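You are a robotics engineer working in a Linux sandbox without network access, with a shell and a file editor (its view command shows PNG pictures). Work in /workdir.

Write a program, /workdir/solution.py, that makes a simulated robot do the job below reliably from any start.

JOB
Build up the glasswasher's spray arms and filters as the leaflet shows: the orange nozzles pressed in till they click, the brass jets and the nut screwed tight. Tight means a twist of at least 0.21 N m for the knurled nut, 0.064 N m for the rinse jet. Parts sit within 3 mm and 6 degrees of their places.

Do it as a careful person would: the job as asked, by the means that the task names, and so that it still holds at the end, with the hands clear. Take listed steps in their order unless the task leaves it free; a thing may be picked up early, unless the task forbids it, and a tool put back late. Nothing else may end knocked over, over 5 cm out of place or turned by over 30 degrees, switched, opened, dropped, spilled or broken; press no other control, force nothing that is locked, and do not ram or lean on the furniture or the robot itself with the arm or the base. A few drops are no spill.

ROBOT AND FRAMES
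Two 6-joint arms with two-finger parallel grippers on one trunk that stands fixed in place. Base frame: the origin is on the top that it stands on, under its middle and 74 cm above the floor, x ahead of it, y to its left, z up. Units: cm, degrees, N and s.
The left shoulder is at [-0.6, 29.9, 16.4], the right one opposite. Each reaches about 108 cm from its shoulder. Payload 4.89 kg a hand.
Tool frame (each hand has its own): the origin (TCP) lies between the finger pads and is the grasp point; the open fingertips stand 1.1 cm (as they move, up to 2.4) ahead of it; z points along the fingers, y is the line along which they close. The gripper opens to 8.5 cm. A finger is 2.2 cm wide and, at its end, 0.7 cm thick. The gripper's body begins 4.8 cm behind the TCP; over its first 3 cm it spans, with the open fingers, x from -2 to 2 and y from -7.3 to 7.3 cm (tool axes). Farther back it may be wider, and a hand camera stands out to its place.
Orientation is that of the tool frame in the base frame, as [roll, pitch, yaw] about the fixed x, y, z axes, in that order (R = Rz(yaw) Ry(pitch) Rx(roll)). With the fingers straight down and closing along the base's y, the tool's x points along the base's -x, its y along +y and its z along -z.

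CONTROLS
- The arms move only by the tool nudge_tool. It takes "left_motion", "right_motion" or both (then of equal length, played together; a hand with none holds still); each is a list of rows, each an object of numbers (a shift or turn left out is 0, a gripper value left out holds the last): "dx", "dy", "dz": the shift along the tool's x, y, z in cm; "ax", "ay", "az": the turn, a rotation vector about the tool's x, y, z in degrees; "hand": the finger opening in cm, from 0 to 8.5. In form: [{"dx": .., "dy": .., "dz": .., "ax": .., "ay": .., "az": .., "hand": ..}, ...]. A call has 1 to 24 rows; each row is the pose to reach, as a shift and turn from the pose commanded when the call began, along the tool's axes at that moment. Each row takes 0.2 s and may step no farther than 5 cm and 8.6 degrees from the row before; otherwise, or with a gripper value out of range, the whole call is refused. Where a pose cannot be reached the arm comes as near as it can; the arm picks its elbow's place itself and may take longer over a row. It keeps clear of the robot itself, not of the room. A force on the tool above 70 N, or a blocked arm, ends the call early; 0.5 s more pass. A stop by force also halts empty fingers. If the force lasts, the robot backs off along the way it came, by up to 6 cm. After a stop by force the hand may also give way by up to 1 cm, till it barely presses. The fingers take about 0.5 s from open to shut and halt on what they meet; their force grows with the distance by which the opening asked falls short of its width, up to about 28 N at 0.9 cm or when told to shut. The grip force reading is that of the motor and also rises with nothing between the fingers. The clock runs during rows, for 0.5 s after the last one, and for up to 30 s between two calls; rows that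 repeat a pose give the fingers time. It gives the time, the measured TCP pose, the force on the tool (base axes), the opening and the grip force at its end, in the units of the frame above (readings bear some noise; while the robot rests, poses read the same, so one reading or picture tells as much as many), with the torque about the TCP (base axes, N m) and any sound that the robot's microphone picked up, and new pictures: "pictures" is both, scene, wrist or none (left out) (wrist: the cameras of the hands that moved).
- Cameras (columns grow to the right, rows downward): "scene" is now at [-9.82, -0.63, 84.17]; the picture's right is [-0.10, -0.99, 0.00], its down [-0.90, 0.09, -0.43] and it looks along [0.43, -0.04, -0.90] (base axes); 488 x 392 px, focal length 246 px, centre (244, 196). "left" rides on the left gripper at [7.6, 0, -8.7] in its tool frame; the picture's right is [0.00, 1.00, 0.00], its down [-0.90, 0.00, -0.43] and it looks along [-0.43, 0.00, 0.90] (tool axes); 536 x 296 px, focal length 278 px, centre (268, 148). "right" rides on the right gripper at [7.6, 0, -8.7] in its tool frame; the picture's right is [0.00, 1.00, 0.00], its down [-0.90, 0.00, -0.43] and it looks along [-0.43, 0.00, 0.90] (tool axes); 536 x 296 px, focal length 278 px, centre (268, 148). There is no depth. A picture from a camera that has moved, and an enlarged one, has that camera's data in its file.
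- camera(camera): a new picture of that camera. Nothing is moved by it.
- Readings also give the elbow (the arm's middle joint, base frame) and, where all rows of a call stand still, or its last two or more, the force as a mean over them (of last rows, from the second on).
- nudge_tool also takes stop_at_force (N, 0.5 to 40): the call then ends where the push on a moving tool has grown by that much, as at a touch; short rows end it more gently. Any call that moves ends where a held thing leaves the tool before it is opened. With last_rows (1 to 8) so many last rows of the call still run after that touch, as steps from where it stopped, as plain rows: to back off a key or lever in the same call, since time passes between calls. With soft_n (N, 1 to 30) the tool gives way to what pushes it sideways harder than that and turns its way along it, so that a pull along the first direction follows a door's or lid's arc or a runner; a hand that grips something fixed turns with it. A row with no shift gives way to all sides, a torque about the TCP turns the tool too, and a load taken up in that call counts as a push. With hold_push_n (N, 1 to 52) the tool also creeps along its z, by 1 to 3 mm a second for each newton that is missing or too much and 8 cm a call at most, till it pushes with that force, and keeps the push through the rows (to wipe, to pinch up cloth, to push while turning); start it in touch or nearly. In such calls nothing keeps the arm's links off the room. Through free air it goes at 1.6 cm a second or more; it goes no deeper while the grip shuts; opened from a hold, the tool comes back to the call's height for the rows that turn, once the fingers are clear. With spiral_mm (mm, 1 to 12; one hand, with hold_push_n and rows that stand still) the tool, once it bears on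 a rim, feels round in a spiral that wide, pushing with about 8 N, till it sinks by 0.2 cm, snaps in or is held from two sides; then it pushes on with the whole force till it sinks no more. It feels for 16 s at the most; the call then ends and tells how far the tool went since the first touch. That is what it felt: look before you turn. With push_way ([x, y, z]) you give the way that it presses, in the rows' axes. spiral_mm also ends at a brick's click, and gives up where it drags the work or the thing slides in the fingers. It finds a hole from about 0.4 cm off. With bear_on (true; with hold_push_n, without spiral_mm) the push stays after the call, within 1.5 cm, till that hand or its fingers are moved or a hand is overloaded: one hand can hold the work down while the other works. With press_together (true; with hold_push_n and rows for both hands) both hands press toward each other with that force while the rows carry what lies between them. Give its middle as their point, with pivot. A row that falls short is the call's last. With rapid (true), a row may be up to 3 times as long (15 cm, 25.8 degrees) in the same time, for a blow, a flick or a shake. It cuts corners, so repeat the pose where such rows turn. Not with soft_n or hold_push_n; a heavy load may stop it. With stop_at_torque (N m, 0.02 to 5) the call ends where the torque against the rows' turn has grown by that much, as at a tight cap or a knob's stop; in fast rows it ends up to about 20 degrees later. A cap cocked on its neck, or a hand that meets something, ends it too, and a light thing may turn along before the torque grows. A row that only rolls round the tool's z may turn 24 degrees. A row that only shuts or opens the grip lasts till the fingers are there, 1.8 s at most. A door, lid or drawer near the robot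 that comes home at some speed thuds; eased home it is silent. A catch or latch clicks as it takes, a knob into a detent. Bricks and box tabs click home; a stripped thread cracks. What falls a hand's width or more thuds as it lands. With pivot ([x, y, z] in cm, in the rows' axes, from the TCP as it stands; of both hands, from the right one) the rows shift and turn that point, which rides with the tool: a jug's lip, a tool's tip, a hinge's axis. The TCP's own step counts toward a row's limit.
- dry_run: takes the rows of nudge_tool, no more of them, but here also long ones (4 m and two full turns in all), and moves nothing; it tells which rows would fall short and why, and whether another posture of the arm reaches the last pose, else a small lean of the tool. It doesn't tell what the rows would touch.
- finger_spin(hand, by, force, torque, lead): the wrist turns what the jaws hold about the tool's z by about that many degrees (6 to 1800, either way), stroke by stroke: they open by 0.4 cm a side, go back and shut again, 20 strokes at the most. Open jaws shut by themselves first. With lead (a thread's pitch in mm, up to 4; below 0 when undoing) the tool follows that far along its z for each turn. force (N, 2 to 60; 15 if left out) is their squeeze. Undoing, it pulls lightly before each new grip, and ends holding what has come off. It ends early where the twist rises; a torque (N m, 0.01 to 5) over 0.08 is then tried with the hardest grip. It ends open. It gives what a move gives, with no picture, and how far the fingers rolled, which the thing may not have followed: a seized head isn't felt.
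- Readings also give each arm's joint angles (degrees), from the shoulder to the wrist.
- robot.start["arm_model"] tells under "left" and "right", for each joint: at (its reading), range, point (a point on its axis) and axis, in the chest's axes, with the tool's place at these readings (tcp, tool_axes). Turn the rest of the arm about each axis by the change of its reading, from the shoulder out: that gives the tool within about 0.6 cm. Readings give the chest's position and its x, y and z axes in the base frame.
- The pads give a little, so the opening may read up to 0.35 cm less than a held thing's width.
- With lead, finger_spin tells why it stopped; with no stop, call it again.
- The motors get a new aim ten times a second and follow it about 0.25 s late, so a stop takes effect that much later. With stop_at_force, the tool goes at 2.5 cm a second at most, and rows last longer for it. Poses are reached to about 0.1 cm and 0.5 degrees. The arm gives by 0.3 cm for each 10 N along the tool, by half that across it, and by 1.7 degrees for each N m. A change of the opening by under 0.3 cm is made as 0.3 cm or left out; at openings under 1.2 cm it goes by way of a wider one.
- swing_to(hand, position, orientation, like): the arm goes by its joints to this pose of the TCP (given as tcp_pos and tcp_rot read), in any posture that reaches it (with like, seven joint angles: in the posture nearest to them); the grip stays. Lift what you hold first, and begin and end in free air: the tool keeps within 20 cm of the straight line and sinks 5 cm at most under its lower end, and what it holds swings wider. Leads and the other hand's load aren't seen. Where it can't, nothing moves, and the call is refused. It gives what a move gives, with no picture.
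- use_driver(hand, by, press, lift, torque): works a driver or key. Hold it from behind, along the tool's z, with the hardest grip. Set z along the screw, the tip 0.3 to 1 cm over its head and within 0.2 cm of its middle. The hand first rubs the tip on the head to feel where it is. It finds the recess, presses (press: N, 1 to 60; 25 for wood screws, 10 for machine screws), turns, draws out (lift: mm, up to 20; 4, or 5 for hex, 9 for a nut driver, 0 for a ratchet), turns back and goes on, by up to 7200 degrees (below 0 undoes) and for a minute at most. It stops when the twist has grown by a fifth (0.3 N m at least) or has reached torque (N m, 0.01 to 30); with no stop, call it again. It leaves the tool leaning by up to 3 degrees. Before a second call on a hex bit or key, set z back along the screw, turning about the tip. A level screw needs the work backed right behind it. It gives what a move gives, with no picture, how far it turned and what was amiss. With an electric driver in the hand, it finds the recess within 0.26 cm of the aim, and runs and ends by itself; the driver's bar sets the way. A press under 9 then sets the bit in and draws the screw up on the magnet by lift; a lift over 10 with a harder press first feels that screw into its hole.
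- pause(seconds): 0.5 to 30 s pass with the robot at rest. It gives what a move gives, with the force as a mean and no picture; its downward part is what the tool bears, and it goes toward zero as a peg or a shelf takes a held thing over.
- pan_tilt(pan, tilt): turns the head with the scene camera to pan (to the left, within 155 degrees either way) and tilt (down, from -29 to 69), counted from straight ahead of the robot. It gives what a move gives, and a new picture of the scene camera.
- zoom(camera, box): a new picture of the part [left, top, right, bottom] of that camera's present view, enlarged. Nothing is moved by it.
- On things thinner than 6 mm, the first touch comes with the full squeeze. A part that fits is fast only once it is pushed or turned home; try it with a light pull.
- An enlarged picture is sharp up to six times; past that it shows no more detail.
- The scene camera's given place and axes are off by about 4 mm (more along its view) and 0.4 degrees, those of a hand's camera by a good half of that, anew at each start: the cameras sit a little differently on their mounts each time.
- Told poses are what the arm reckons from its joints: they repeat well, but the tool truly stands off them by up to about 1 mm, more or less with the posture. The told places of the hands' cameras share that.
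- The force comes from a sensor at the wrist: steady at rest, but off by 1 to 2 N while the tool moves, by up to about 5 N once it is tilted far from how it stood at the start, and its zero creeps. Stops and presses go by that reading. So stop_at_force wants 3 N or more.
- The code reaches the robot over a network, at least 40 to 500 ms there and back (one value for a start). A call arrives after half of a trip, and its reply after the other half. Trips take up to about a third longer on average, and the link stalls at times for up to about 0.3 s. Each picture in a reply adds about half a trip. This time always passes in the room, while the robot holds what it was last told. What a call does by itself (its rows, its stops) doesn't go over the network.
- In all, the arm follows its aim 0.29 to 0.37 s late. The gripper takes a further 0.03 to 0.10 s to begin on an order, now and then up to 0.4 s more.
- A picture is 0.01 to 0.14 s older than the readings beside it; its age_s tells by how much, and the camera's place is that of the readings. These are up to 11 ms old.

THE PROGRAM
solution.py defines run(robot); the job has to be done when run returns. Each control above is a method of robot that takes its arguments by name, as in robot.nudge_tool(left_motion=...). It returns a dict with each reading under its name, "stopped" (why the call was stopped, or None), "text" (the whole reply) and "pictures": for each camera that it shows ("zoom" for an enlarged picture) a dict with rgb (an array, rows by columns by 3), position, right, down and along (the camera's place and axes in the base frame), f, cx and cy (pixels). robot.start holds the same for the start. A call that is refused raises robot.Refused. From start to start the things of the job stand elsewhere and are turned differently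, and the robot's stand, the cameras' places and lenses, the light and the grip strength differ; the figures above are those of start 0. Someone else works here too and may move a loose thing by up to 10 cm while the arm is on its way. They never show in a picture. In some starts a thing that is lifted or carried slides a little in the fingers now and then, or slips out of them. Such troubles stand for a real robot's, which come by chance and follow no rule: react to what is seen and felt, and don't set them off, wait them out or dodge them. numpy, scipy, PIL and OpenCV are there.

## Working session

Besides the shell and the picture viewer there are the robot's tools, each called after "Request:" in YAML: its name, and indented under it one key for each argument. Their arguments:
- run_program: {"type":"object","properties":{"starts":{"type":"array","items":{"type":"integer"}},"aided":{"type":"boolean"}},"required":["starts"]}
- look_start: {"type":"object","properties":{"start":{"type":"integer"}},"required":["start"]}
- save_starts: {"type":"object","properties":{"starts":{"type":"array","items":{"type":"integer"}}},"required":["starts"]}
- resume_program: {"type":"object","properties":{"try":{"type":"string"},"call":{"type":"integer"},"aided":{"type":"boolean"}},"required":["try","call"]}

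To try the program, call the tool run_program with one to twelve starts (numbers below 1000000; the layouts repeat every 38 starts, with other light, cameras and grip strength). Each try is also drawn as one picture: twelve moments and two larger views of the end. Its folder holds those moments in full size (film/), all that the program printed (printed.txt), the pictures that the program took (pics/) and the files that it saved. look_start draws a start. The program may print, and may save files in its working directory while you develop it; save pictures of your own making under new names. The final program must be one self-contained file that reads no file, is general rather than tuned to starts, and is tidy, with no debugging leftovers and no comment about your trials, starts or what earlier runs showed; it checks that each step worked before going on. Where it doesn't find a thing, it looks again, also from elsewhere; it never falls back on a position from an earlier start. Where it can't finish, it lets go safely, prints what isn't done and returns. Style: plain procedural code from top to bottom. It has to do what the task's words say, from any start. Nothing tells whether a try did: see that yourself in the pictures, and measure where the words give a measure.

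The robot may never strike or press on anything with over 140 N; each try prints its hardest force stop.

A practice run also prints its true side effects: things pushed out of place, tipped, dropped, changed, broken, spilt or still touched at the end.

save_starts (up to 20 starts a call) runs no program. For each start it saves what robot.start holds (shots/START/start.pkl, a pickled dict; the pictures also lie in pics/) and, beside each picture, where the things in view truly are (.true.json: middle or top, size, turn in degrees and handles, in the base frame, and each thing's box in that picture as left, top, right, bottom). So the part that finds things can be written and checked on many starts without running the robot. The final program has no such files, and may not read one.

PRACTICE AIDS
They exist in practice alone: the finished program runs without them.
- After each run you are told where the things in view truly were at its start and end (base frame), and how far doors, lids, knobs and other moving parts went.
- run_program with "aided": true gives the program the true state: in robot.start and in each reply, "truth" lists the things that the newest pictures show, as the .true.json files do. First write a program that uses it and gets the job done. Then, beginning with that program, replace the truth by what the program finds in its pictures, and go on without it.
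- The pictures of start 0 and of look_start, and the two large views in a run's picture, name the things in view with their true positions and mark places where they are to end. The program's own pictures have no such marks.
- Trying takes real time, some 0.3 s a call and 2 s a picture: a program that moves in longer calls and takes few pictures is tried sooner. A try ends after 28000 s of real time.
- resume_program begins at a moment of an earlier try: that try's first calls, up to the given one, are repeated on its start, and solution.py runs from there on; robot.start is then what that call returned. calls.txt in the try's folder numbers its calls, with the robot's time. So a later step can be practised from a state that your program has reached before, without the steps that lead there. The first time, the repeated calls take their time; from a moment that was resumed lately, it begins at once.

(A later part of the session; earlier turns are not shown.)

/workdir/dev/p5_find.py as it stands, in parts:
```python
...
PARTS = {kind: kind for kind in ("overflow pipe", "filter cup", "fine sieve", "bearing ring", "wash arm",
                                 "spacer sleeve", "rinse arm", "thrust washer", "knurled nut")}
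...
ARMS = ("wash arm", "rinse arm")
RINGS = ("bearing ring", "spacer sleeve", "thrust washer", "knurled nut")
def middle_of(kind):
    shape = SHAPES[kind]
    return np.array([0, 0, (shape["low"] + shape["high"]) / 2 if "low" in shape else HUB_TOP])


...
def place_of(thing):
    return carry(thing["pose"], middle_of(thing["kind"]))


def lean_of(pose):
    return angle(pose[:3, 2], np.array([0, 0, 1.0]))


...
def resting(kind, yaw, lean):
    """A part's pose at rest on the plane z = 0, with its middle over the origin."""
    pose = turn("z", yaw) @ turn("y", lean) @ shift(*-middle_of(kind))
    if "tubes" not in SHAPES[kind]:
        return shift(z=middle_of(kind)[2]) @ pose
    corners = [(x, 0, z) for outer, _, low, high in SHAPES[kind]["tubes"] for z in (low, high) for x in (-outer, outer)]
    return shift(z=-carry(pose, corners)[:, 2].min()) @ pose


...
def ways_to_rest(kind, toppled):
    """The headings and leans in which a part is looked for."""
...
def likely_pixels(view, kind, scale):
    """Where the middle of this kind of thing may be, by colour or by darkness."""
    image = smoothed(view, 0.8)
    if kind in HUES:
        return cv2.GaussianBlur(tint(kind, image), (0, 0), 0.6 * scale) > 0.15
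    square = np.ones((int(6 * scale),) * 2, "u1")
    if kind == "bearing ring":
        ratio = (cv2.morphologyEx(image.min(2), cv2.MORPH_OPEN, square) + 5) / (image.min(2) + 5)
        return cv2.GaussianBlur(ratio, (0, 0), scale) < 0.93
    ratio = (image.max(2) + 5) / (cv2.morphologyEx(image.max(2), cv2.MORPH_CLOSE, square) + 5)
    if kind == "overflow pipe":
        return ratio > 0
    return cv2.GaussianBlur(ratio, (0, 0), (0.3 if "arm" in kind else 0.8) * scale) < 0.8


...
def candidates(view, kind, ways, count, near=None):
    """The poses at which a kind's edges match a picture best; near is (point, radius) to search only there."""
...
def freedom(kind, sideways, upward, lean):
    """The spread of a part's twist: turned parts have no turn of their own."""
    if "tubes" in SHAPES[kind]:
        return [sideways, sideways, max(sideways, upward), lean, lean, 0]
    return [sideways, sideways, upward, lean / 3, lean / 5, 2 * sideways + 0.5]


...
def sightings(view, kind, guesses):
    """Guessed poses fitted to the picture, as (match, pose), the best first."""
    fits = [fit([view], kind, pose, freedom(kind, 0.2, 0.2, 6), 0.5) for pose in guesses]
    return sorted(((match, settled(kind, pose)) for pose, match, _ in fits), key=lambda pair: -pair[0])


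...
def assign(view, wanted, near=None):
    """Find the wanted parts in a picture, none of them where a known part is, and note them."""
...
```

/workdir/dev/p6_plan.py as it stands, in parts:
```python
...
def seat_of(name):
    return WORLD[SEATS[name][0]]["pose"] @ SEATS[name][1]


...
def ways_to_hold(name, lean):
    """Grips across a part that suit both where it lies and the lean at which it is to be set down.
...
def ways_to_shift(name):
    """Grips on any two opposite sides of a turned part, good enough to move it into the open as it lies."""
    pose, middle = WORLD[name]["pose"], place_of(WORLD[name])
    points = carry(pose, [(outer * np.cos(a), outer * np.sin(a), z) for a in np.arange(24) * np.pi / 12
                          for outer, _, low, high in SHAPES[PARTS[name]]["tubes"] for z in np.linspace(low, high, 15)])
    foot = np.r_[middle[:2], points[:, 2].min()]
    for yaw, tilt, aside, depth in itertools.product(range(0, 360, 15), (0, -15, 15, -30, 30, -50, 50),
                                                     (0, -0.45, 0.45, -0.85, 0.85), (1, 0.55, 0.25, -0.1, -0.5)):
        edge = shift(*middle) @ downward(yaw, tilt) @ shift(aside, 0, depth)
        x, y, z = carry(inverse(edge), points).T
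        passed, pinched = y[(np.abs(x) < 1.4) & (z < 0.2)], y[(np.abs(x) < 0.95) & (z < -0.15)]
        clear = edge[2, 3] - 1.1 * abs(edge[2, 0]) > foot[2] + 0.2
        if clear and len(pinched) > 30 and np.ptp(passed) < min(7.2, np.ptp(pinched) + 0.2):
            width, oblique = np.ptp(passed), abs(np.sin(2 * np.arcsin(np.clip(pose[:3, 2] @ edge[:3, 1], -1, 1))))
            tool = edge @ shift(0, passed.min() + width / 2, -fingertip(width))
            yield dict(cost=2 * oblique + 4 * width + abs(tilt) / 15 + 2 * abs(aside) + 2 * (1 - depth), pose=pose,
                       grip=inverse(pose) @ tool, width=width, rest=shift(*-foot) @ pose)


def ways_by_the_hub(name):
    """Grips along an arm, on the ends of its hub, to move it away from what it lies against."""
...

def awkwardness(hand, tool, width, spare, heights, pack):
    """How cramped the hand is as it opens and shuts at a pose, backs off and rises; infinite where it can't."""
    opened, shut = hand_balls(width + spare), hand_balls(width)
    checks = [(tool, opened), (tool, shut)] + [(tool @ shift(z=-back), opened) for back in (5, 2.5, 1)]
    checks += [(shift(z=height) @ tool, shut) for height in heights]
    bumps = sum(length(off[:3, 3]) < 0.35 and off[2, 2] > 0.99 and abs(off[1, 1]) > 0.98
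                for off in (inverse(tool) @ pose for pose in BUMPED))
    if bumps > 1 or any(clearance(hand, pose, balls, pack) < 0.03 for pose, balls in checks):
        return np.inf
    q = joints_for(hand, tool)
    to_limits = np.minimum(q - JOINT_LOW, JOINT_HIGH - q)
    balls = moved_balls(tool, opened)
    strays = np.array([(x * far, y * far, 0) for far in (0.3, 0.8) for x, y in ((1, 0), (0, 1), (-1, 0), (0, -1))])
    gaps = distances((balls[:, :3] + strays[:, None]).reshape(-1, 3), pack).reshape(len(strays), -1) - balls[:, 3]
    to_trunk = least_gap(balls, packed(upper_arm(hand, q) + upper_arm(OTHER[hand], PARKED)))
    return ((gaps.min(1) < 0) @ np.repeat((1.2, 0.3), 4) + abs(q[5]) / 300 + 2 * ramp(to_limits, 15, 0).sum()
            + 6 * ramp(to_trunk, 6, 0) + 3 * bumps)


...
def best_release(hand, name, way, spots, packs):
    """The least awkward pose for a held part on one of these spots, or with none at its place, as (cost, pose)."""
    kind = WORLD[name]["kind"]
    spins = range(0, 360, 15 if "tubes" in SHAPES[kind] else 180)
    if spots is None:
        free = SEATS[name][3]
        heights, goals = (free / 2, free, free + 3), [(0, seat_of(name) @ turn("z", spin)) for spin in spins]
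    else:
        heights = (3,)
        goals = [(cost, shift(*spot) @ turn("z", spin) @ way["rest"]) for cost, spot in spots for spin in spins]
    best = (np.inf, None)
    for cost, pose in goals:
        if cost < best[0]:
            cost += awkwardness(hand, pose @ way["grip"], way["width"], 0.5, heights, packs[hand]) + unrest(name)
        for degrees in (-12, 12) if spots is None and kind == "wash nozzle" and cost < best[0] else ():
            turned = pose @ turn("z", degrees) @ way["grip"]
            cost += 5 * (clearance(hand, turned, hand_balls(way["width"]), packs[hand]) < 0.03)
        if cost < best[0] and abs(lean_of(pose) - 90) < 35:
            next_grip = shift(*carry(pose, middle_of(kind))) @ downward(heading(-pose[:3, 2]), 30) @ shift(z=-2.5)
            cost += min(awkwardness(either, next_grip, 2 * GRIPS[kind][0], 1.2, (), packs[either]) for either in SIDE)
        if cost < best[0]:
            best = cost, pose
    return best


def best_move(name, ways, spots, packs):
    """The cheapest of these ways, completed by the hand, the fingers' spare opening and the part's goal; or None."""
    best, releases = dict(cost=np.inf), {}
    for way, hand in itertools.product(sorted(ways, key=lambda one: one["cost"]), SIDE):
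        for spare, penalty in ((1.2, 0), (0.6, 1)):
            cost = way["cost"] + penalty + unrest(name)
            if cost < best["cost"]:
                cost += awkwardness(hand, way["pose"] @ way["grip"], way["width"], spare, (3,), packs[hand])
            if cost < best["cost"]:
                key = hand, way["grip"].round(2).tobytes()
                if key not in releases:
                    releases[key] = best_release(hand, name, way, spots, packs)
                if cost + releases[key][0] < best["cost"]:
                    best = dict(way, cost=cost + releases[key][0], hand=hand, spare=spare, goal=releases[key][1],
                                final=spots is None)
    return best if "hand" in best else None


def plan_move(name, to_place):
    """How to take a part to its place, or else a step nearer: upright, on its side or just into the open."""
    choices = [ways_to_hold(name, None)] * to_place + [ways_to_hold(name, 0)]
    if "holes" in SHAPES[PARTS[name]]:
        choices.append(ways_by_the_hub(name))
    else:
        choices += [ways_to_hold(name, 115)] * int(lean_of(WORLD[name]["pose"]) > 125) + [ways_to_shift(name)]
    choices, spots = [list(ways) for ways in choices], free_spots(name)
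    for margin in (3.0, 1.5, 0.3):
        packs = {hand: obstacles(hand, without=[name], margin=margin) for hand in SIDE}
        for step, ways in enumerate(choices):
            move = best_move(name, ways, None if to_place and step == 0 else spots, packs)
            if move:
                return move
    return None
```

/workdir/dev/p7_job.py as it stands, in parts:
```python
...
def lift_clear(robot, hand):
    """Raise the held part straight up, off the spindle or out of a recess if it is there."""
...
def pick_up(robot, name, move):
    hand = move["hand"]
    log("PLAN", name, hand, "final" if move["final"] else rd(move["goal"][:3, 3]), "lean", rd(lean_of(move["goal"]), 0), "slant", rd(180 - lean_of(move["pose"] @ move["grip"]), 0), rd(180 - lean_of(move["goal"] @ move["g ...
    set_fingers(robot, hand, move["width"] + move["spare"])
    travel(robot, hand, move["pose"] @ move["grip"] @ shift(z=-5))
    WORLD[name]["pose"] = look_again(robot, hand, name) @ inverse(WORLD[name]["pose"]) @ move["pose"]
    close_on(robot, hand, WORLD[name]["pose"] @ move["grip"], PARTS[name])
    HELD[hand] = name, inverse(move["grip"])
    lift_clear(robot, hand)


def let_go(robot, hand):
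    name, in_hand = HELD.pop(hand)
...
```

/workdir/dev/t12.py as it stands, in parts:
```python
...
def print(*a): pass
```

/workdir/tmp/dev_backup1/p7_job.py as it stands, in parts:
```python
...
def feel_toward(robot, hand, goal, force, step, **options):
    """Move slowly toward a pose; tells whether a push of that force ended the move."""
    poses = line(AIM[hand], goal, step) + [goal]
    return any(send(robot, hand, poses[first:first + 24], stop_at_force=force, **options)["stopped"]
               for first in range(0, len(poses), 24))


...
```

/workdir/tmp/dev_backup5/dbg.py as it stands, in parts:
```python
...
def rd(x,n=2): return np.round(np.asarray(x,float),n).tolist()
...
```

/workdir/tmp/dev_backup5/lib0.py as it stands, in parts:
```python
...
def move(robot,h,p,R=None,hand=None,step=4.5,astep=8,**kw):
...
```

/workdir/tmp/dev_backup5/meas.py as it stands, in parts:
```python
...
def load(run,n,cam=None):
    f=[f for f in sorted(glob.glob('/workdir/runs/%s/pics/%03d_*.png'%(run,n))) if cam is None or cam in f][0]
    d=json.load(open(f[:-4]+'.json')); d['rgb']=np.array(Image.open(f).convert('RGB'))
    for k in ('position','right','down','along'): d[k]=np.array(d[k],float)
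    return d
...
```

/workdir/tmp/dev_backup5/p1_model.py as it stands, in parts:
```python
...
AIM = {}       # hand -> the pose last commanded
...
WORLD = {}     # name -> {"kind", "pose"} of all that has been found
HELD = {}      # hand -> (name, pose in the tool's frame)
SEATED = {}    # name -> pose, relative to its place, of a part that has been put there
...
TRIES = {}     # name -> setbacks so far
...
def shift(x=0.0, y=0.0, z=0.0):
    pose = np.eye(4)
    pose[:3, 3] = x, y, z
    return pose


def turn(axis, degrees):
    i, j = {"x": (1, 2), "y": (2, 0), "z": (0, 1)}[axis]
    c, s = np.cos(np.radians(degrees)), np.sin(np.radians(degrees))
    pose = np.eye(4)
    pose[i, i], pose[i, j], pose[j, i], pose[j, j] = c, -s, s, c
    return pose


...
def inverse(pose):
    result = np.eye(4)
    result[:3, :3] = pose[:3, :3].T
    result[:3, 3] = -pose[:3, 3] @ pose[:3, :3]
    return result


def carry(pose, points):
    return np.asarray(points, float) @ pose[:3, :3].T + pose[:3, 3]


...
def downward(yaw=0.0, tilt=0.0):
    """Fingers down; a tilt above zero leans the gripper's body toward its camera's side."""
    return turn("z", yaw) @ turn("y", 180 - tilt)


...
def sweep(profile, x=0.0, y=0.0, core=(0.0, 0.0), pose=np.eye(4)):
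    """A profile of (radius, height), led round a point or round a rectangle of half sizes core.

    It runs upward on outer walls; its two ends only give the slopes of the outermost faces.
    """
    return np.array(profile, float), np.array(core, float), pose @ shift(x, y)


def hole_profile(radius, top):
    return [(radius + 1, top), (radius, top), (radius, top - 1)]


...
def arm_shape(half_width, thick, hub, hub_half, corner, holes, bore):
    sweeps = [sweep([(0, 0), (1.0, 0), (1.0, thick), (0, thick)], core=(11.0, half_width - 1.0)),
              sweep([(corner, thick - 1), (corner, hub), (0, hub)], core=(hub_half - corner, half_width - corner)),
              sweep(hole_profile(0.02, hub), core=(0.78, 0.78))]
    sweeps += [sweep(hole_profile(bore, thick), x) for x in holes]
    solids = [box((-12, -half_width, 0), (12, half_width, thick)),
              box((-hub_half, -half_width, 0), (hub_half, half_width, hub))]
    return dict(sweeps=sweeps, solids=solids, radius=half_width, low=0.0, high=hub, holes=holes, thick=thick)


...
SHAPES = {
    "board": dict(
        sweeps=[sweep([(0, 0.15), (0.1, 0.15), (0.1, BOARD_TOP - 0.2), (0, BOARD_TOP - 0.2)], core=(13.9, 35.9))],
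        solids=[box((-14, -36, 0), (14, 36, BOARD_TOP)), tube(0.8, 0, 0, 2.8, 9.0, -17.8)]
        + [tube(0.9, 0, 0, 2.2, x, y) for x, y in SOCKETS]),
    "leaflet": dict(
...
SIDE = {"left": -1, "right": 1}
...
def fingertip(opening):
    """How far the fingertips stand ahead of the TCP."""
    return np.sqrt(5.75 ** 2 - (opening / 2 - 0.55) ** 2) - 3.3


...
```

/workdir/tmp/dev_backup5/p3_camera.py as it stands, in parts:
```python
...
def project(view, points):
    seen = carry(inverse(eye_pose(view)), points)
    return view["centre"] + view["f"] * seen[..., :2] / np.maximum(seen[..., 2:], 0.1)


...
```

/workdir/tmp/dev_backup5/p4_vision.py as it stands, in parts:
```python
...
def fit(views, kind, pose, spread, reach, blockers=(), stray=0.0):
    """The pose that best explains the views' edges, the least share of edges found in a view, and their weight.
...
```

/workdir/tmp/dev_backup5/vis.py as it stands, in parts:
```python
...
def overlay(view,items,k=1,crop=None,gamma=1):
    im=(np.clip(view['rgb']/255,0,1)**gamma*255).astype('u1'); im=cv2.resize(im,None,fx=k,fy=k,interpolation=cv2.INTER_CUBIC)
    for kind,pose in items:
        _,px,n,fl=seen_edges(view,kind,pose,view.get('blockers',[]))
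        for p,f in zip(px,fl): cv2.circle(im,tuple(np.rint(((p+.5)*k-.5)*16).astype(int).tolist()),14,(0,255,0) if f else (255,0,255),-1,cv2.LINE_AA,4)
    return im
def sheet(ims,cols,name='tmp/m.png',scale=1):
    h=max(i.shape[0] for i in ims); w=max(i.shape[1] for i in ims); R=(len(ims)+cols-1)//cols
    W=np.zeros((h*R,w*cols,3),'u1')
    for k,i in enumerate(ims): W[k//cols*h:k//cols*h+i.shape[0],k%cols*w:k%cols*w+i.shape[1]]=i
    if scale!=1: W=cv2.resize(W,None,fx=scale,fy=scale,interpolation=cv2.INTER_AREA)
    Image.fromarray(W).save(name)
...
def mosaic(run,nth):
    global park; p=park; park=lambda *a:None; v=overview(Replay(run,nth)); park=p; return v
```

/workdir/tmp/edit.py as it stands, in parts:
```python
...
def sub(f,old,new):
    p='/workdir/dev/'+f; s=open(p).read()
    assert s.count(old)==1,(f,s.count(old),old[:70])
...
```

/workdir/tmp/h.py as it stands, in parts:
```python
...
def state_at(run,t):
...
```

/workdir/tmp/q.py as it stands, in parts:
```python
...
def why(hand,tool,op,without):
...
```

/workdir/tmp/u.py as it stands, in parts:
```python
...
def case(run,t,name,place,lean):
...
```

View /workdir/tmp/m.png

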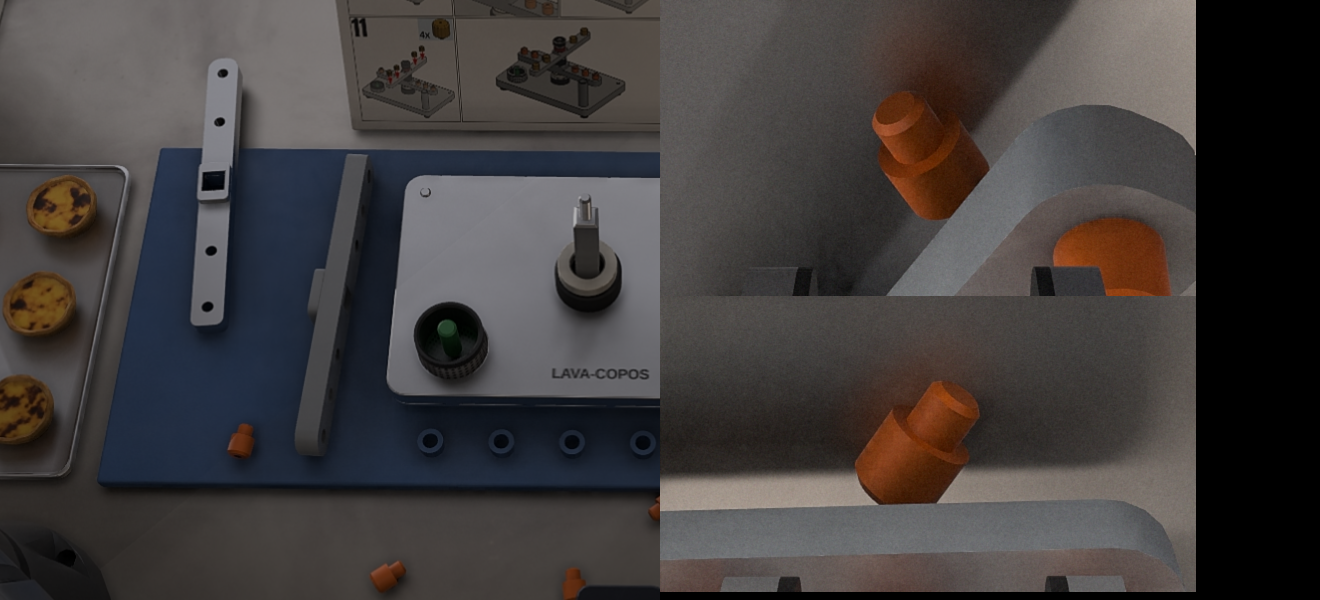

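```bash
cd /workdir; grep -h "slipped from" runs/03[0345]_*/log.txt runs/04[12]_*/log.txt | sed 's/.*the \(.*\) slipped.*/\1/' | sort | uniq -c; ls -d runs/03[0345]_* runs/04[12]_* | wc -l; cat tmp/v.py | head -40; cat tmp/u.py | head -40; cat dev/t11.py dev/mkm.sh dev/final.sh tmp/edit.py; cp -r dev tmp/dev_backup6
```

```text
      1 bearing ring
      2 knurled nut
      6 rinse jet
     12 wash nozzle
42
__name__='x'
exec(open('/workdir/tmp/h.py').read()); exec(open('/workdir/tmp/q.py').read())
from collections import Counter
for f in sorted(glob.glob('tmp/case_*.pkl')):
    W,S,name=pickle.load(open(f,'rb')); WORLD.clear(); WORLD.update(W); SEATED.clear(); SEATED.update(S); TRIES.clear()
    t=time.time(); n=len(list(ways_to_shift(name))); t1=time.time()-t; o='%s %s ways %d %.1fs'%(f,name,n,t1)
    for k in range(4):
        t=time.time(); m=plan_move(name,True)
        if not m:
            o+=' FAIL %.0fs'%(time.time()-t); C=Counter()
            for way in ways_to_shift(name):
                for hand in SIDE:
                    w=why(hand,way['pose']@way['grip'],way['width']+.6,name); C['ok' if w!='reach' and w[0]>.03 else w if w=='reach' else w[1:]]+=1
            o+=str(C.most_common(6)); break
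        o+=' | %s slant %.0f w %.1f cost %.1f -> %s lean %.0f (%.0fs)'%(m['hand'],180-lean_of(m['pose']@m['grip']),m['width'],m['cost'],rd(m['goal'][:3,3],1),lean_of(m['goal']),time.time()-t)
        if k==0: o+=' middle in tool %s'%rd(carry(inverse(m['grip']),middle_of(PARTS[name]))-(0,0,fingertip(m['width'])))
        WORLD[name]['pose']=m['goal']
        if m['final']: break
    print(o,flush=True)
__name__='x'
exec(open('/workdir/tmp/h.py').read()); exec(open('/workdir/tmp/q.py').read())
keep=lambda *a:None; keepfit=lambda *a:None
def case(run,t,name,place,lean):
    state_at(run,t); T,fs=zooms(run); i=np.flatnonzero(T<=t+.6)[-1]; views=[]
    for f in fs[i-1:i+1]:
        j=json.load(open(f)); j['rgb']=np.array(Image.open(f[:-5]+'.png').convert('RGB')); views.append(as_view(j,None))
    best=None
    for hand in SIDE:
        for v in views: v['camera']=hand
        for yaw in (0,120,240):
            WORLD[name]=dict(kind=PARTS[name],pose=shift(*place)@turn('z',yaw)@turn('y',lean)@shift(*-middle_of(PARTS[name])))
            p,m=measure(views,name)
            if best is None or m>best[1]: best=p,m
    WORLD[name]['pose']=best[0]; print(run,name,rd(place_of(WORLD[name])),rd(best[0][:3,2]),rd(best[1]),'plate',rd(WORLD['plate']['pose'][:3,3],1),'leaf',rd(WORLD['leaflet']['pose'][:3,3],1),'board',rd(WORLD['board']['pose'][:3,3],1),rd(heading(WORLD['board']['pose'][:3,0])))
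    for o in list(WORLD):
        if o!=name and o in PARTS and o not in SEATED and length(place_of(WORLD[o])-place_of(WORLD[name]))<1.2: del WORLD[o]
    pickle.dump((WORLD,SEATED,name),open('tmp/case_%s.pkl'%run,'wb'))
case('040_start48',374,'fine sieve',(33,-19.5,2.5),111)
case('040_start47',2584,'wash nozzle 6',(45.55,-14.95,1.17),36)
case('040_start53',3240,'wash nozzle 6',(35.8,4.7,5.4),90)
case('040_start50',3459,'rinse jet 2',(45.45,4.42,1.2),116)


def run(robot):
    global STATE
    STATE = STATES[min(STATES, key=lambda t: abs(t - robot.start["clock"]))]
    robot = Counted(robot); restore(robot)
    for h in SIDE: resync(h); ASKED[h] = opening_now(h)
    name = next(n for n in ORDER if n not in DONE and "nozzle" not in n)
    WORLD.pop(name); TRIES[name] = 1
    free_hands(robot); SURVEYS[:] = [overview(robot)]; survey_again(robot)
    log("RESULT", persist(robot, name, fit_part, name), TRIES)
def print(*a): pass
#!/bin/bash
# usage: mkm.sh runfile clock:state.pkl ...
/workdir/dev/mk.sh $1; shift; cd /workdir; echo "STATES={}" >> solution.py
for a in "$@"; do echo "STATES[${a%%:*}]='$(base64 -w0 ${a#*:})'" >> solution.py; done
#!/bin/bash
cd /workdir/dev; cat p1_model.py p2_motion.py p3_camera.py p4_vision.py p5_find.py p6_plan.py p7_job.py p8_run.py | grep -v '#D$' > ../solution.py
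cd ..; python3 -m py_compile solution.py; grep -nE "\b(log|rd|keep|keepfit|trace|checkpoint|Counted)\(" solution.py | grep -v np.log; awk 'length>120{print FILENAME": "FNR" long"}' solution.py; wc -l solution.py
import sys
def sub(f,old,new):
    p='/workdir/dev/'+f; s=open(p).read()
    assert s.count(old)==1,(f,s.count(old),old[:70])
    open(p,'w').write(s.replace(old,new))
def subfn(f,name,new):
    "replace a whole top-level function"
    import re
    p='/workdir/dev/'+f; s=open(p).read()
    m=re.search(r'^def %s\(.*?(?=^\S|\Z)'%name,s[:],re.S|re.M)
    start=s.index('def %s('%name); rest=s[start:]; n=re.search(r'\n\n\n?(?=\S)',rest); end=start+(n.start() if n else len(rest.rstrip('\n')))
    open(p,'w').write(s[:start]+new.strip('\n')+s[end:])
```

```bash
cd /workdir; cat tmp/q.py; python - <<'E'
s=open('tmp/u.py').read().split("case('040_start48'")[0]
open('tmp/u2.py','w').write(s+"case('043_start53',2063,'wash nozzle 6',(35.08,-6.88,5.4),90)\nprint(rd(carry(inverse(WORLD['wash arm']['pose']),place_of(WORLD['wash nozzle 6']))),rd((inverse(WORLD['wash arm']['pose'])@WORLD['wash nozzle 6']['pose'])[:3,2]))\n")
E
python tmp/u2.py; sed -i "s#glob.glob('tmp/case_\*.pkl')#glob.glob('tmp/case_%s*.pkl'%(sys.argv[1:]+[''])[0])#" tmp/v.py; python tmp/v.py 043
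```

```text
import sys; sys.argv=sys.argv[:1]
exec(open('tmp/p.py').read())
def why(hand,tool,op,without):
    q=joints_for(hand,tool)
    if q is None: return 'reach'
    hb=hand_balls(op); g=moved_balls(tool,hb); arm=forearm_balls(hand,q)
    S={n:solids_of([n]) for n in WORLD if n!=without}; S.update({'room%d'%i:[s] for i,s in enumerate(ROOM)}); S['oarm']=upper_arm(OTHER[hand],PARKED,3); S['tray']=placed([TRAY],WORLD['board']['pose']); S['own']=upper_arm(hand,q,1.4)
    out=[]
    for n,s in S.items():
        for tag,B in (('arm',arm),('hand',g)):
            if n=='own' and tag=='arm': continue
            d=distances(B[:,:3],packed(s))-B[:,3]; i=d.argmin(); out.append((round(float(d[i]),1),n,tag,int(i) if tag=='arm' else tuple(rd(hb[i],1))))
    return min(out)
if __name__=='__main__':
  from collections import Counter
  for s,target in ((16,'wash nozzle 2'),(8,'wash nozzle 3')):
    load(s)
    for n in ORDER:
        if n==target: break
        WORLD[n]['pose']=seat_of(n)
    m=plan_move(n,True); WORLD[n]['pose']=m['goal']; print(s,n,rd(place_of(WORLD[n])),rd(m['goal'][:3,2]),[rd(p,0) for c,p in free_spots(n)])
    C=Counter(); ok=[]
    for way in ways_to_hold(n,0):
        for hand in SIDE:
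            w=why(hand,way['pose']@way['grip'],way['width']+1.2,n)
            if w=='reach' or w[0]<0.03: C[hand,w if w=='reach' else w[1:]]+=1
            else: ok.append((hand,way))
    print(C.most_common(8),len(ok))
    for hand,way in ok[:3]:
        C=Counter()
        for c,spot in free_spots(n):
            for spin in range(0,360,15):
                w=why(hand,shift(*spot)@turn('z',spin)@way['rest']@way['grip'],way['width']+.5,n)
                C['ok' if w!='reach' and w[0]>.03 else w if w=='reach' else w[1:]]+=1
        print(hand,rd(180-lean_of(way['grip'])),C.most_common(6))
043_start53 wash nozzle 6 [35.08, -6.88, 5.4] [-0.83, 0.55, 0.0] 0.86 plate [33.4, 1.0, 1.2] leaf [56.8, 1.0, -0.0] board [30.6, 1.0, -0.0] 0.11
[-7.84, -1.69, -2.2] [0.55, 0.83, -0.0]
tmp/case_040_start47.pkl wash nozzle 6 ways 2238 0.2s | left slant 0 w 1.6 cost 12.2 -> [31.6, -19.6, 2.2] lean 37 (3s) middle in tool [-0.85, -0.03, 0.5] | right slant 7 w 1.6 cost 3.5 -> [33.3, 11.7, 9.2] lean 0 (1s)
tmp/case_040_start48.pkl fine sieve ways 798 0.2s | left slant 0 w 1.3 cost 7.5 -> [31.0, -33.2, 3.3] lean 111 (1s) middle in tool [-0.85, 0.01, -1.0] | right slant 61 w 1.3 cost 5.2 -> [30.0, -31.5, 1.2] lean 0 (1s) | left slant 20 w 1.3 cost 3.8 -> [28.1, 10.6, 3.4] lean 0 (2s)
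tmp/case_040_start50.pkl rinse jet 2 ways 1728 0.2s FAIL 9s[(('rinse arm', 'hand', (0.0, 0.0, -12.0, 4.4)), 634), (('leaflet', 'hand', (7.9, 0.0, -10.3, 3.0)), 321), (('rinse arm', 'hand', (0.0, -1.8, -9.2, 2.7)), 242), (('rinse arm', 'hand', (0.0, 1.8, -9.2, 2.7)), 224), (('leaflet', 'hand', (0.0, 5.3, -5.6, 2.2)), 214), (('rinse arm', 'hand', (7.9, 0.0, -10.3, 3.0)), 206)]
tmp/case_040_start53.pkl wash nozzle 6 ways 931 0.2s | left slant 15 w 2.4 cost 17.2 -> [30.2, 21.1, 2.0] lean 90 (5s) middle in tool [0.85, 0.01, 0.1] | right slant 40 w 1.6 cost 4.4 -> [22.5, 21.0, 2.1] lean 0 (1s) | right slant 0 w 1.6 cost 1.1 -> [33.3, 11.6, 9.2] lean 0 (1s)
tmp/case_043_start53.pkl wash nozzle 6 ways 913 0.2s FAIL 5s[('reach', 121), (('wash nozzle 3', 'hand', (0.0, 2.9, -2.7, 2.0)), 118), (('wash nozzle 3', 'hand', (0.0, -2.9, -2.7, 2.0)), 114), (('wash nozzle 1', 'hand', (0.0, 2.9, -2.7, 2.0)), 90), (('wash nozzle 1', 'hand', (0.0, -2.9, -2.7, 2.0)), 78), (('wash nozzle 1', 'hand', (0.0, 2.9, -2.8, 2.0)), 60)]
```

```bash
cd /workdir; python - <<'E'
exec(open('tmp/edit.py').read())
sub('p6_plan.py',"(0, -15, 15, -30, 30, -50, 50),","(0, -15, 15, -30, 30, -50, 50, -62, 62),")
E
sed -i 's/^import sys; sys.argv=sys.argv\[:1\]/import sys; ARG=sys.argv[1:]; sys.argv=sys.argv[:1]/' tmp/q.py; sed -i "s/sys.argv\[1:\]+/ARG+/" tmp/v.py; python tmp/v.py 043
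```

```text
tmp/case_043_start53.pkl wash nozzle 6 ways 1061 0.2s FAIL 6s[('reach', 175), (('wash nozzle 3', 'hand', (0.0, 2.9, -2.7, 2.0)), 118), (('wash nozzle 3', 'hand', (0.0, -2.9, -2.7, 2.0)), 114), (('wash nozzle 1', 'hand', (0.0, 2.9, -2.7, 2.0)), 90), (('wash nozzle 1', 'hand', (0.0, -2.9, -2.7, 2.0)), 78), (('wash arm', 'hand', (0.0, 2.9, -2.7, 2.0)), 69)]
```

```bash
cd /workdir; cat > tmp/a2.py <<'E'
__name__='x'
exec(open('/workdir/tmp/h.py').read()); exec(open('/workdir/tmp/q.py').read())
from collections import Counter
W,S,name=pickle.load(open('tmp/case_043_start53.pkl','rb')); WORLD.clear(); WORLD.update(W); SEATED.clear(); SEATED.update(S); TRIES.clear()
out=[]
for way in list(ways_to_shift(name))+list(ways_to_hold(name,0)):
    tool=way['pose']@way['grip']
    for hand in SIDE:
        w=why(hand,tool,way['width']+.6,name)
        if w!='reach': out.append((w[0],hand,round(180-lean_of(tool)),rd(tool[:3,2]),rd(tool[:3,0]),round(way['width'],1),w[1:]))
for o in sorted(out,key=lambda o:-o[0])[:14]: print(o)
print(rd(WORLD['plate']['pose'][:3,3]), {n:rd(place_of(WORLD[n]),1) for n in SEATED})
E
python tmp/a2.py
```

```text
(0.2, 'left', 15, [-0.26, -0.0, -0.97], [-0.97, 0.0, 0.26], np.float64(2.3), ('wash arm', 'hand', (1.1, -2.8, -0.1, 0.0)))
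(0.2, 'right', 15, [-0.26, -0.0, -0.97], [-0.97, 0.0, 0.26], np.float64(2.3), ('wash arm', 'hand', (1.1, -2.8, -0.1, 0.0)))
(0.2, 'left', 15, [-0.26, 0.0, -0.97], [0.97, -0.0, -0.26], np.float64(2.3), ('wash arm', 'hand', (-1.1, 2.8, -0.1, 0.0)))
(0.2, 'right', 15, [-0.26, 0.0, -0.97], [0.97, -0.0, -0.26], np.float64(2.3), ('wash arm', 'hand', (-1.1, 2.8, -0.1, 0.0)))
(-0.0, 'left', 30, [-0.5, 0.0, -0.87], [-0.87, -0.0, 0.5], np.float64(2.4), ('wash arm', 'hand', (1.1, -2.8, -0.1, 0.0)))
(-0.0, 'right', 30, [-0.5, 0.0, -0.87], [-0.87, -0.0, 0.5], np.float64(2.4), ('wash arm', 'hand', (1.1, -2.8, -0.1, 0.0)))
(-0.0, 'left', 30, [-0.5, 0.0, -0.87], [0.87, -0.0, -0.5], np.float64(2.4), ('wash arm', 'hand', (-1.1, 2.8, -0.1, 0.0)))
(-0.0, 'right', 30, [-0.5, 0.0, -0.87], [0.87, -0.0, -0.5], np.float64(2.4), ('wash arm', 'hand', (-1.1, 2.8, -0.1, 0.0)))
(-0.2, 'left', 15, [-0.26, -0.0, -0.97], [-0.97, 0.0, 0.26], np.float64(2.3), ('wash arm', 'hand', (1.1, -2.8, -0.1, 0.0)))
(-0.2, 'right', 15, [-0.26, -0.0, -0.97], [-0.97, 0.0, 0.26], np.float64(2.3), ('wash arm', 'hand', (1.1, -2.8, -0.1, 0.0)))
(-0.2, 'left', 15, [-0.26, 0.0, -0.97], [0.97, -0.0, -0.26], np.float64(2.3), ('wash arm', 'hand', (-1.1, 2.8, -0.1, 0.0)))
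(-0.2, 'right', 15, [-0.26, 0.0, -0.97], [0.97, -0.0, -0.26], np.float64(2.3), ('wash arm', 'hand', (-1.1, 2.8, -0.1, 0.0)))
(-0.3, 'left', 15, [-0.26, -0.0, -0.97], [-0.97, 0.0, 0.26], np.float64(2.4), ('wash arm', 'hand', (1.1, -2.8, -0.1, 0.0)))
(-0.3, 'right', 15, [-0.26, -0.0, -0.97], [-0.97, 0.0, 0.26], np.float64(2.4), ('wash arm', 'hand', (1.1, -2.8, -0.1, 0.0)))
[33.37, 0.96, 1.2] {'overflow pipe': [26.8, -10.5, 7.5], 'filter cup': [28.2, 10.5, 4.9], 'fine sieve': [28.2, 10.5, 5.5], 'bearing ring': [33.4, 1.0, 7.1], 'wash arm': [33.4, 1.0, 8.8], 'wash nozzle 1': [33.4, -3.5, 9.4], 'wash nozzle 2': [33.4, 5.5, 9.4], 'wash nozzle 3': [33.4, -6.6, 9.4], 'wash nozzle 4': [33.4, 8.6, 9.4], 'wash nozzle 5': [33.4, -9.7, 9.4]}
```

```bash
cd /workdir; python - <<'E'
exec(open('tmp/edit.py').read())
sub('p5_find.py','''    pose = turn("z", yaw) @ turn("y", lean) @ shift(*-middle_of(kind))
    if "tubes" not in SHAPES[kind]:
''','''    pose = turn("z", yaw) @ turn("y", lean) @ shift(*-middle_of(kind))
    if kind in ARMS and lean == 90:
        return shift(z=SHAPES[kind]["radius"]) @ pose @ turn("z", 90)
    if "tubes" not in SHAPES[kind]:
''')
sub('p5_find.py','''    if "tubes" not in SHAPES[kind]:
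        return [(yaw, 0) for yaw in np.arange(0, 360 if kind == "plate" else 180, 2.5)]
''','''    if kind == "plate":
        return [(yaw, 0) for yaw in np.arange(0, 360, 2.5)]
    if kind in ARMS:
        return [(yaw, 0) for yaw in np.arange(0, 180, 2.5)] + [(yaw, 90) for yaw in np.arange(0, 360, 2.5)] * toppled
''')
sub('p6_plan.py','''def awkwardness(hand, tool, width, spare, heights, pack):
    """How cramped the hand is as it opens and shuts at a pose, backs off and rises; infinite where it can't."""''','''def ways_to_roll(name):
    """Grips on the hub of an arm that lies on its side, to tip it so far that it falls the right way up."""
    pose, shape, middle = WORLD[name]["pose"], SHAPES[PARTS[name]], shift(*middle_of(PARTS[name]))
    roll = np.copysign(45, pose[2, 1])
    rest = shift(z=(shape["radius"] + shape["high"] / 2) * np.sqrt(0.5)) @ turn("x", roll) @ inverse(middle)
    for yaw in (0, 180):
        grip = middle @ turn("x", -2 * roll) @ downward(yaw) @ shift(z=-0.1 - fingertip(shape["high"]))
        yield dict(cost=0, pose=pose, grip=grip, width=shape["high"], rest=rest)


def way_out(name):
    """The shift that draws a part out from under the wash arm; zero if it doesn't lie there."""
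    arm = seat_of("wash arm")
    x, y, z = carry(inverse(arm), place_of(WORLD[name]))
    under = "wash arm" in SEATED and abs(x) < 13 and abs(y) < 3.2 and z < 0
    return arm[:3, :3] @ (0, np.copysign(3.2, y) - y, 0.3) * under


def awkwardness(hand, tool, width, spare, offsets, pack):
    """How cramped the hand is as it opens, shuts, backs off and shifts by offsets; infinite where it can't."""''')
sub('p6_plan.py','''    checks += [(shift(z=height) @ tool, shut) for height in heights]''','''    checks += [(shift(*offset) @ tool, shut) for offset in offsets]''')
sub('p6_plan.py','''        heights, goals = (free / 2, free, free + 3), [(0, seat_of(name) @ turn("z", spin)) for spin in spins]
    else:
        heights = (3,)
''','''        rises = [(0, 0, height) for height in (free / 2, free, free + 3)]
        goals = [(0, seat_of(name) @ turn("z", spin)) for spin in spins]
    else:
        rises = [(0, 0, 3)]
''')
sub('p6_plan.py','way["width"], 0.5, heights, packs[hand])','way["width"], 0.5, rises, packs[hand])')
sub('p6_plan.py','''    best, releases = dict(cost=np.inf), {}
''','''    best, releases, out = dict(cost=np.inf), {}, way_out(name)
    offsets = [out + (0, 0, 3)] + [out] * int(out.any())
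''')
sub('p6_plan.py','way["width"], spare, (3,), packs[hand])','way["width"], spare, offsets, packs[hand])')
sub('p6_plan.py','''    choices = [ways_to_hold(name, None)] * to_place + [ways_to_hold(name, 0)]
    if "holes" in SHAPES[PARTS[name]]:
        choices.append(ways_by_the_hub(name))
    else:
        choices += [ways_to_hold(name, 115)] * int(lean_of(WORLD[name]["pose"]) > 125) + [ways_to_shift(name)]
''','''    kind, lean = PARTS[name], lean_of(WORLD[name]["pose"])
    choices = [ways_to_hold(name, None)] * to_place + [ways_to_hold(name, 0)]
    if kind in ARMS:
        choices.append(ways_to_roll(name) if abs(lean - 90) < 20 else ways_by_the_hub(name))
    else:
        choices += [ways_to_hold(name, 90 if kind in RINGS else 115)] * int(lean > 125) + [ways_to_shift(name)]
''')
sub('p7_job.py','''    HELD[hand] = name, inverse(move["grip"])
    lift_clear(robot, hand)
''','''    HELD[hand] = name, inverse(move["grip"])
    if way_out(name).any():
        feel_toward(robot, hand, shift(*way_out(name)) @ AIM[hand], 10, 0.2)
    lift_clear(robot, hand)
''')
E
python tmp/v.py; cat > tmp/a3.py <<'E'
__name__='x'
exec(open('tmp/h.py').read())
keep=lambda *a:None; keepfit=lambda *a:None
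state_at('043_start38',560)
v=mosaic('043_start38',2); TRIES['wash arm']=1
t=time.time(); assign(v,['wash arm','rinse arm']); print(time.time()-t)
for n in ARMS: print(n,rd(place_of(WORLD[n])),rd(WORLD[n]['pose'][:3,2]),WORLD[n]['match'])
m=plan_move('wash arm',True); print({k:(rd(v) if k not in('hand','final') else v) for k,v in m.items() if k!='rest'}); print(rd(m['pose']@m['grip']),rd(m['goal']@m['grip']))
state_at('043_start45',2510); n='knurled nut'; WORLD[n]['pose']=shift(22.3,-20,1.2)@resting(n,0,180)
for k in range(4):
    m=plan_move(n,True); print(m['hand'],180-lean_of(m['pose']@m['grip']),180-lean_of(m['goal']@m['grip']),m['cost'],rd(m['goal'][:3,3],1),lean_of(m['goal'])); WORLD[n]['pose']=m['goal']
    if m['final']: break
E
python tmp/a3.py; grep CHECKPOINT runs/043_start38/log.txt | tail -1;  grep CHECKPOINT runs/043_start45/log.txt | tail -1; for s in 38:556 45:2508 53:1951; do awk -v t=${s#*:} '$2>t-6 && $2<t+6' runs/043_start${s%:*}/calls.txt | cut -c1-100; echo; done
```

```text
tmp/case_040_start47.pkl wash nozzle 6 ways 2572 0.2s | left slant 0 w 1.6 cost 12.2 -> [31.6, -19.6, 2.2] lean 37 (3s) middle in tool [-0.85, -0.03, 0.5] | right slant 7 w 1.6 cost 3.5 -> [33.3, 11.7, 9.2] lean 0 (1s)
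tmp/case_040_start48.pkl fine sieve ways 1040 0.2s | left slant 0 w 1.3 cost 7.5 -> [31.0, -33.2, 3.3] lean 111 (1s) middle in tool [-0.85, 0.01, -1.0] | right slant 61 w 1.3 cost 5.2 -> [30.0, -31.5, 1.2] lean 0 (1s) | left slant 20 w 1.3 cost 3.8 -> [28.1, 10.6, 3.4] lean 0 (2s)
tmp/case_040_start50.pkl rinse jet 2 ways 2078 0.2s FAIL 10s[(('rinse arm', 'hand', (0.0, 0.0, -12.0, 4.4)), 634), (('leaflet', 'hand', (7.9, 0.0, -10.3, 3.0)), 344), ('reach', 276), (('leaflet', 'hand', (0.0, 5.3, -5.6, 2.2)), 244), (('rinse arm', 'hand', (0.0, -1.8, -9.2, 2.7)), 242), (('leaflet', 'hand', (0.0, -5.3, -5.6, 2.2)), 233)]
tmp/case_040_start53.pkl wash nozzle 6 ways 1079 0.2s | left slant 15 w 2.4 cost 17.2 -> [30.2, 21.1, 2.0] lean 90 (4s) middle in tool [0.85, 0.01, 0.1] | right slant 40 w 1.6 cost 4.4 -> [22.5, 21.0, 2.1] lean 0 (1s) | right slant 0 w 1.6 cost 1.1 -> [33.3, 11.6, 9.2] lean 0 (1s)
tmp/case_043_start53.pkl wash nozzle 6 ways 1061 0.2s | right slant 15 w 2.3 cost 17.6 -> [33.2, -24.1, 2.0] lean 90 (4s) middle in tool [0.45, -0.11, 0.1] | left slant 30 w 1.6 cost 4.9 -> [18.0, -30.0, 2.1] lean 0 (1s) | left slant 20 w 1.6 cost 2.8 -> [33.4, 11.7, 9.2] lean 0 (1s)
9.694278240203857
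wash arm [28.23, 21.31, 2.46] [-0.06, -0.98, -0.19] 0.7790576842706698
rinse arm [40.15, 31.45, 2.19] [0.0, 0.0, 1.0] 0.8953310277269656
{'cost': 2.29, 'pose': [[1.0, -0.0, -0.06, 28.3], [-0.06, -0.19, -0.98, 22.49], [-0.01, 0.98, -0.19, 2.69], [0.0, 0.0, 0.0, 1.0]], 'grip': [[-1.0, 0.0, 0.0, -0.0], [-0.0, 0.0, -1.0, 2.51], [-0.0, -1.0, -0.0, 1.2], [0.0, 0.0, 0.0, 1.0]], 'width': 2.4, 'hand': 'right', 'spare': 1.2, 'goal': [[1.0, 0.0, 0.0, 28.5], [0.0, 0.71, -0.71, -32.15], [0.0, 0.71, 0.71, 2.25], [0.0, 0.0, 0.0, 1.0]], 'final': False}
[[-1.0, 0.06, 0.0, 28.23], [0.06, 0.98, 0.19, 20.83], [0.01, 0.19, -0.98, 4.92], [0.0, 0.0, 0.0, 1.0]] [[-1.0, 0.0, 0.0, 28.5], [-0.0, 0.71, -0.71, -31.22], [-0.0, -0.71, -0.71, 4.88], [0.0, 0.0, 0.0, 1.0]]
left 50.0 40.0 6.525539349955569 [38.3, -29.2, 2.7] 90.0
right 40.0 50.0 3.3724021769170545 [42.0, -37.5, 1.2] 0.0
left 0.0 0.00313749989757639 0.4684749572569947 [33.3, -4.0, 15.2] 0.00313749989758422
[513] == CHECKPOINT 188 bearing ring
[2468] == CHECKPOINT 943 thrust washer
201 551.6 s nudge_tool
202 553.3 s nudge_tool
203 555.4 s nudge_tool
204 556.7 s nudge_tool
205 559.8 s nudge_tool

956 2504.1 s nudge_tool
957 2505.7 s nudge_tool
958 2507.4 s nudge_tool
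959 2508.6 s nudge_tool
960 2511.5 s nudge_tool

802 1946.8 s nudge_tool
803 1948.0 s nudge_tool
804 1949.5 s nudge_tool
805 1952.5 s nudge_tool
806 1952.7 s zoom
```

```bash
cd /workdir; cat > tmp/a3.py <<'E'
__name__='x'
exec(open('tmp/h.py').read())
keep=lambda *a:None; keepfit=lambda *a:None
state_at('043_start38',560)
v=mosaic('043_start38',2); TRIES['wash arm']=1
k='wash arm'
G=candidates(v,k,ways_to_rest(k,True),16)
for g in G: print(rd(carry(g,middle_of(k)),1),rd(g[:3,2]),rd(fit([v],k,g,freedom(k,.2,.2,6),.5)[1:]))
S=sightings(v,k,G)
p=project(v,np.array([30.3,21.5,2.7])).astype(int)
true=shift(30.3,21.5,1.2)@resting(k,86.5,90)
tp,m,w=fit([v],k,true,freedom(k,.2,.2,6),.5); print(rd(carry(tp,middle_of(k))),m,w)
ims=[overlay(v,[(k,q)],2,gamma=.6)[2*(p[1]-180):2*(p[1]+180),2*(p[0]-80):2*(p[0]+80)] for q in (S[0][1],S[1][1],tp)]
sheet(ims,3)
E
python tmp/a3.py
```

```text
[41.4, 31.8, 2.7] [-0.04, 1.0, 0.0] [0.55, 8.3]
[24.4, -10.3, 6.1] [-0.04, -1.0, 0.0] [0.38, -6.0]
[30.2, 20.8, 2.7] [-0.04, -1.0, 0.0] [0.69, 53.68]
[45.4, -11.7, 1.5] [0.04, -1.0, 0.0] [0.32, -10.34]
[23.5, -9.9, 6.1] [-0.04, -1.0, 0.0] [0.34, -9.38]
[46.2, -10.0, 1.5] [1.0, 0.0, 0.0] [0.44, -1.06]
[16.5, -20.2, 2.7] [-1.0, 0.0, 0.0] [0.62, 38.53]
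[27.4, -10.7, 6.1] [0.04, -1.0, 0.0] [0.32, -10.42]
[16.5, -18.7, 2.7] [-1.0, 0.0, 0.0] [0.62, 36.87]
[46.2, -9.0, 1.5] [1.0, 0.0, 0.0] [0.47, 1.78]
[46.5, 7.7, 1.5] [1.0, 0.0, 0.0] [0.45, 0.0]
[16.8, -16.9, 1.5] [-1.0, 0.0, 0.0] [0.54, 19.64]
[25.8, -10.9, 6.1] [0.04, -1.0, 0.0] [0.34, -9.09]
[28.1, 20.9, 2.7] [-0.04, -1.0, 0.0] [0.78, 73.3]
[38.7, 31.7, 2.7] [-0.04, 1.0, 0.0] [0.5, 4.31]
[21.4, 2.3, 6.1] [-1.0, 0.0, 0.0] [0.53, 16.28]
[30.43, 21.49, 2.75] 0.8920116980757299 34.830521808367514
```

View /workdir/tmp/m.png

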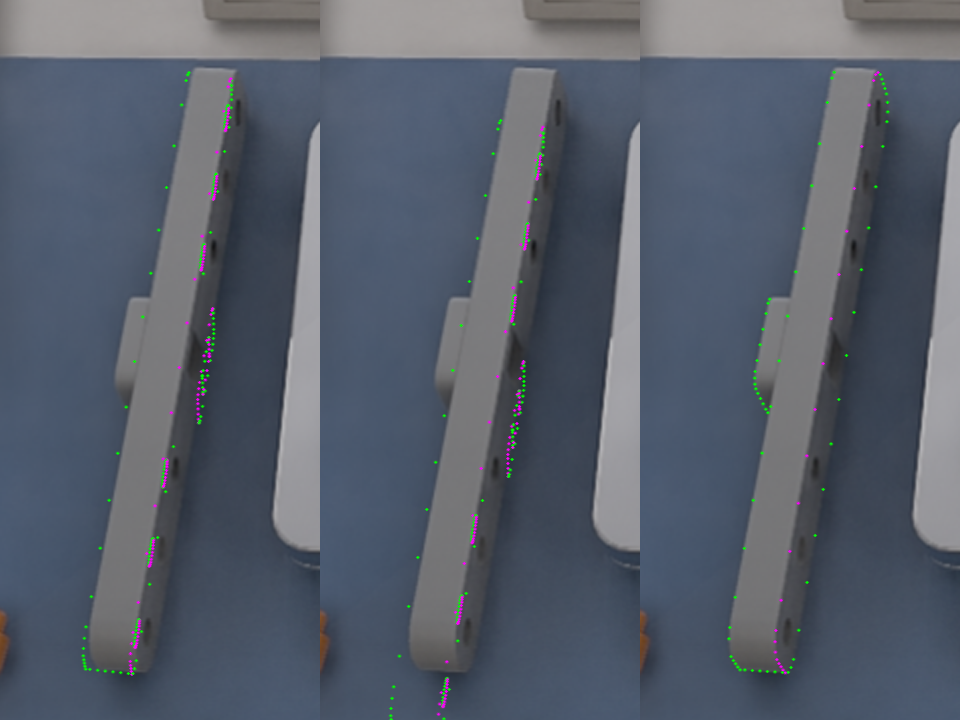

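```bash
cd /workdir; python - <<'E'
exec(open('tmp/edit.py').read())
sub('p1_model.py','''    sweeps += [sweep(hole_profile(bore, thick), x) for x in holes]
''','''    sweeps += [sweep(hole_profile(bore, thick), x, pose=face) for x in holes
               for face in (shift(), shift(z=thick) @ turn("x", 180))]
''')
E
python tmp/a3.py
```

```text
[24.4, -10.3, 6.1] [-0.04, -1.0, 0.0] [0.27, -35.94]
[30.2, 20.8, 2.7] [-0.04, -1.0, 0.0] [0.82, 83.17]
[41.4, 31.4, 2.7] [-0.04, 1.0, 0.0] [0.61, 30.57]
[23.5, -9.9, 6.1] [-0.04, -1.0, 0.0] [0.26, -37.59]
[16.5, -20.2, 2.7] [-1.0, 0.0, 0.0] [0.62, 37.71]
[16.5, -18.7, 2.7] [-1.0, 0.0, 0.0] [0.57, 26.67]
[16.8, -16.9, 1.5] [-1.0, 0.0, 0.0] [0.55, 21.46]
[38.7, 31.4, 2.7] [-0.04, 1.0, 0.0] [0.59, 28.03]
[27.4, -10.1, 6.1] [-0.04, -1.0, 0.0] [0.25, -39.23]
[39.9, 31.5, 2.7] [-0.04, 1.0, 0.0] [0.67, 42.83]
[28.1, 20.9, 2.7] [-0.04, -1.0, 0.0] [0.78, 72.96]
[21.4, 2.3, 6.1] [-1.0, 0.0, 0.0] [0.53, 16.02]
[45.6, 15.7, 1.5] [1.0, 0.0, 0.0] [0.42, -5.74]
[32.0, 20.7, 2.7] [-0.04, -1.0, 0.0] [0.86, 91.61]
[45.6, 13.3, 1.5] [1.0, 0.0, 0.0] [0.43, -3.43]
[45.6, 6.3, 1.5] [1.0, 0.0, 0.0] [0.44, -1.33]
[30.44, 21.49, 2.75] 0.8602487055479104 79.58824887629463
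```

```bash
cd /workdir; python - <<'E'
exec(open('tmp/edit.py').read())
sub('p5_find.py','''    if kind == "overflow pipe":
        return ratio > 0
    return cv2.GaussianBlur(ratio, (0, 0), (0.3 if "arm" in kind else 0.8) * scale) < 0.8''','''    if kind == "overflow pipe" or (kind in ARMS and kind in TRIES):
        return ratio > 0
    return cv2.GaussianBlur(ratio, (0, 0), (0.3 if kind in ARMS else 0.8) * scale) < 0.8''')
E
time python tmp/a3.py
```

```text
[16.5, -20.2, 2.7] [-1.0, 0.0, 0.0] [0.6, 33.89]
[16.5, -18.4, 2.7] [-1.0, 0.0, 0.0] [0.61, 34.8]
[30.2, 21.8, 2.7] [0.0, 1.0, 0.0] [0.79, 66.73]
[22.4, 3.8, 6.1] [1.0, 0.0, 0.0] [0.54, 17.18]
[22.4, 2.0, 6.1] [1.0, 0.0, 0.0] [0.54, 16.36]
[16.6, 2.6, 2.7] [-1.0, 0.0, 0.0] [0.59, 29.56]
[16.7, -1.9, 2.7] [-1.0, 0.0, 0.0] [0.57, 25.7]
[16.6, 0.5, 2.7] [-1.0, 0.0, 0.0] [0.58, 26.84]
[23.5, -9.9, 6.1] [-0.04, -1.0, 0.0] [0.26, -37.2]
[16.9, 16.7, 1.5] [-1.0, 0.0, 0.0] [0.62, 38.38]
[17.0, -4.3, 2.7] [1.0, 0.04, 0.0] [0.61, 28.76]
[17.0, -1.3, 2.7] [1.0, 0.04, 0.0] [0.58, 24.75]
[31.3, 21.6, 2.7] [0.0, 1.0, 0.0] [0.9, 89.6]
[16.8, 22.2, 2.7] [-1.0, 0.0, 0.0] [0.55, 22.72]
[29.2, 21.7, 2.7] [0.0, 1.0, 0.0] [0.53, 15.82]
[41.4, 31.8, 2.7] [-0.09, 1.0, 0.0] [0.62, 33.35]
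[30.44, 21.49, 2.75] 0.8602487055479104 79.58824887629463
real	0m20.981s
user	0m21.461s
sys	0m0.248s
```

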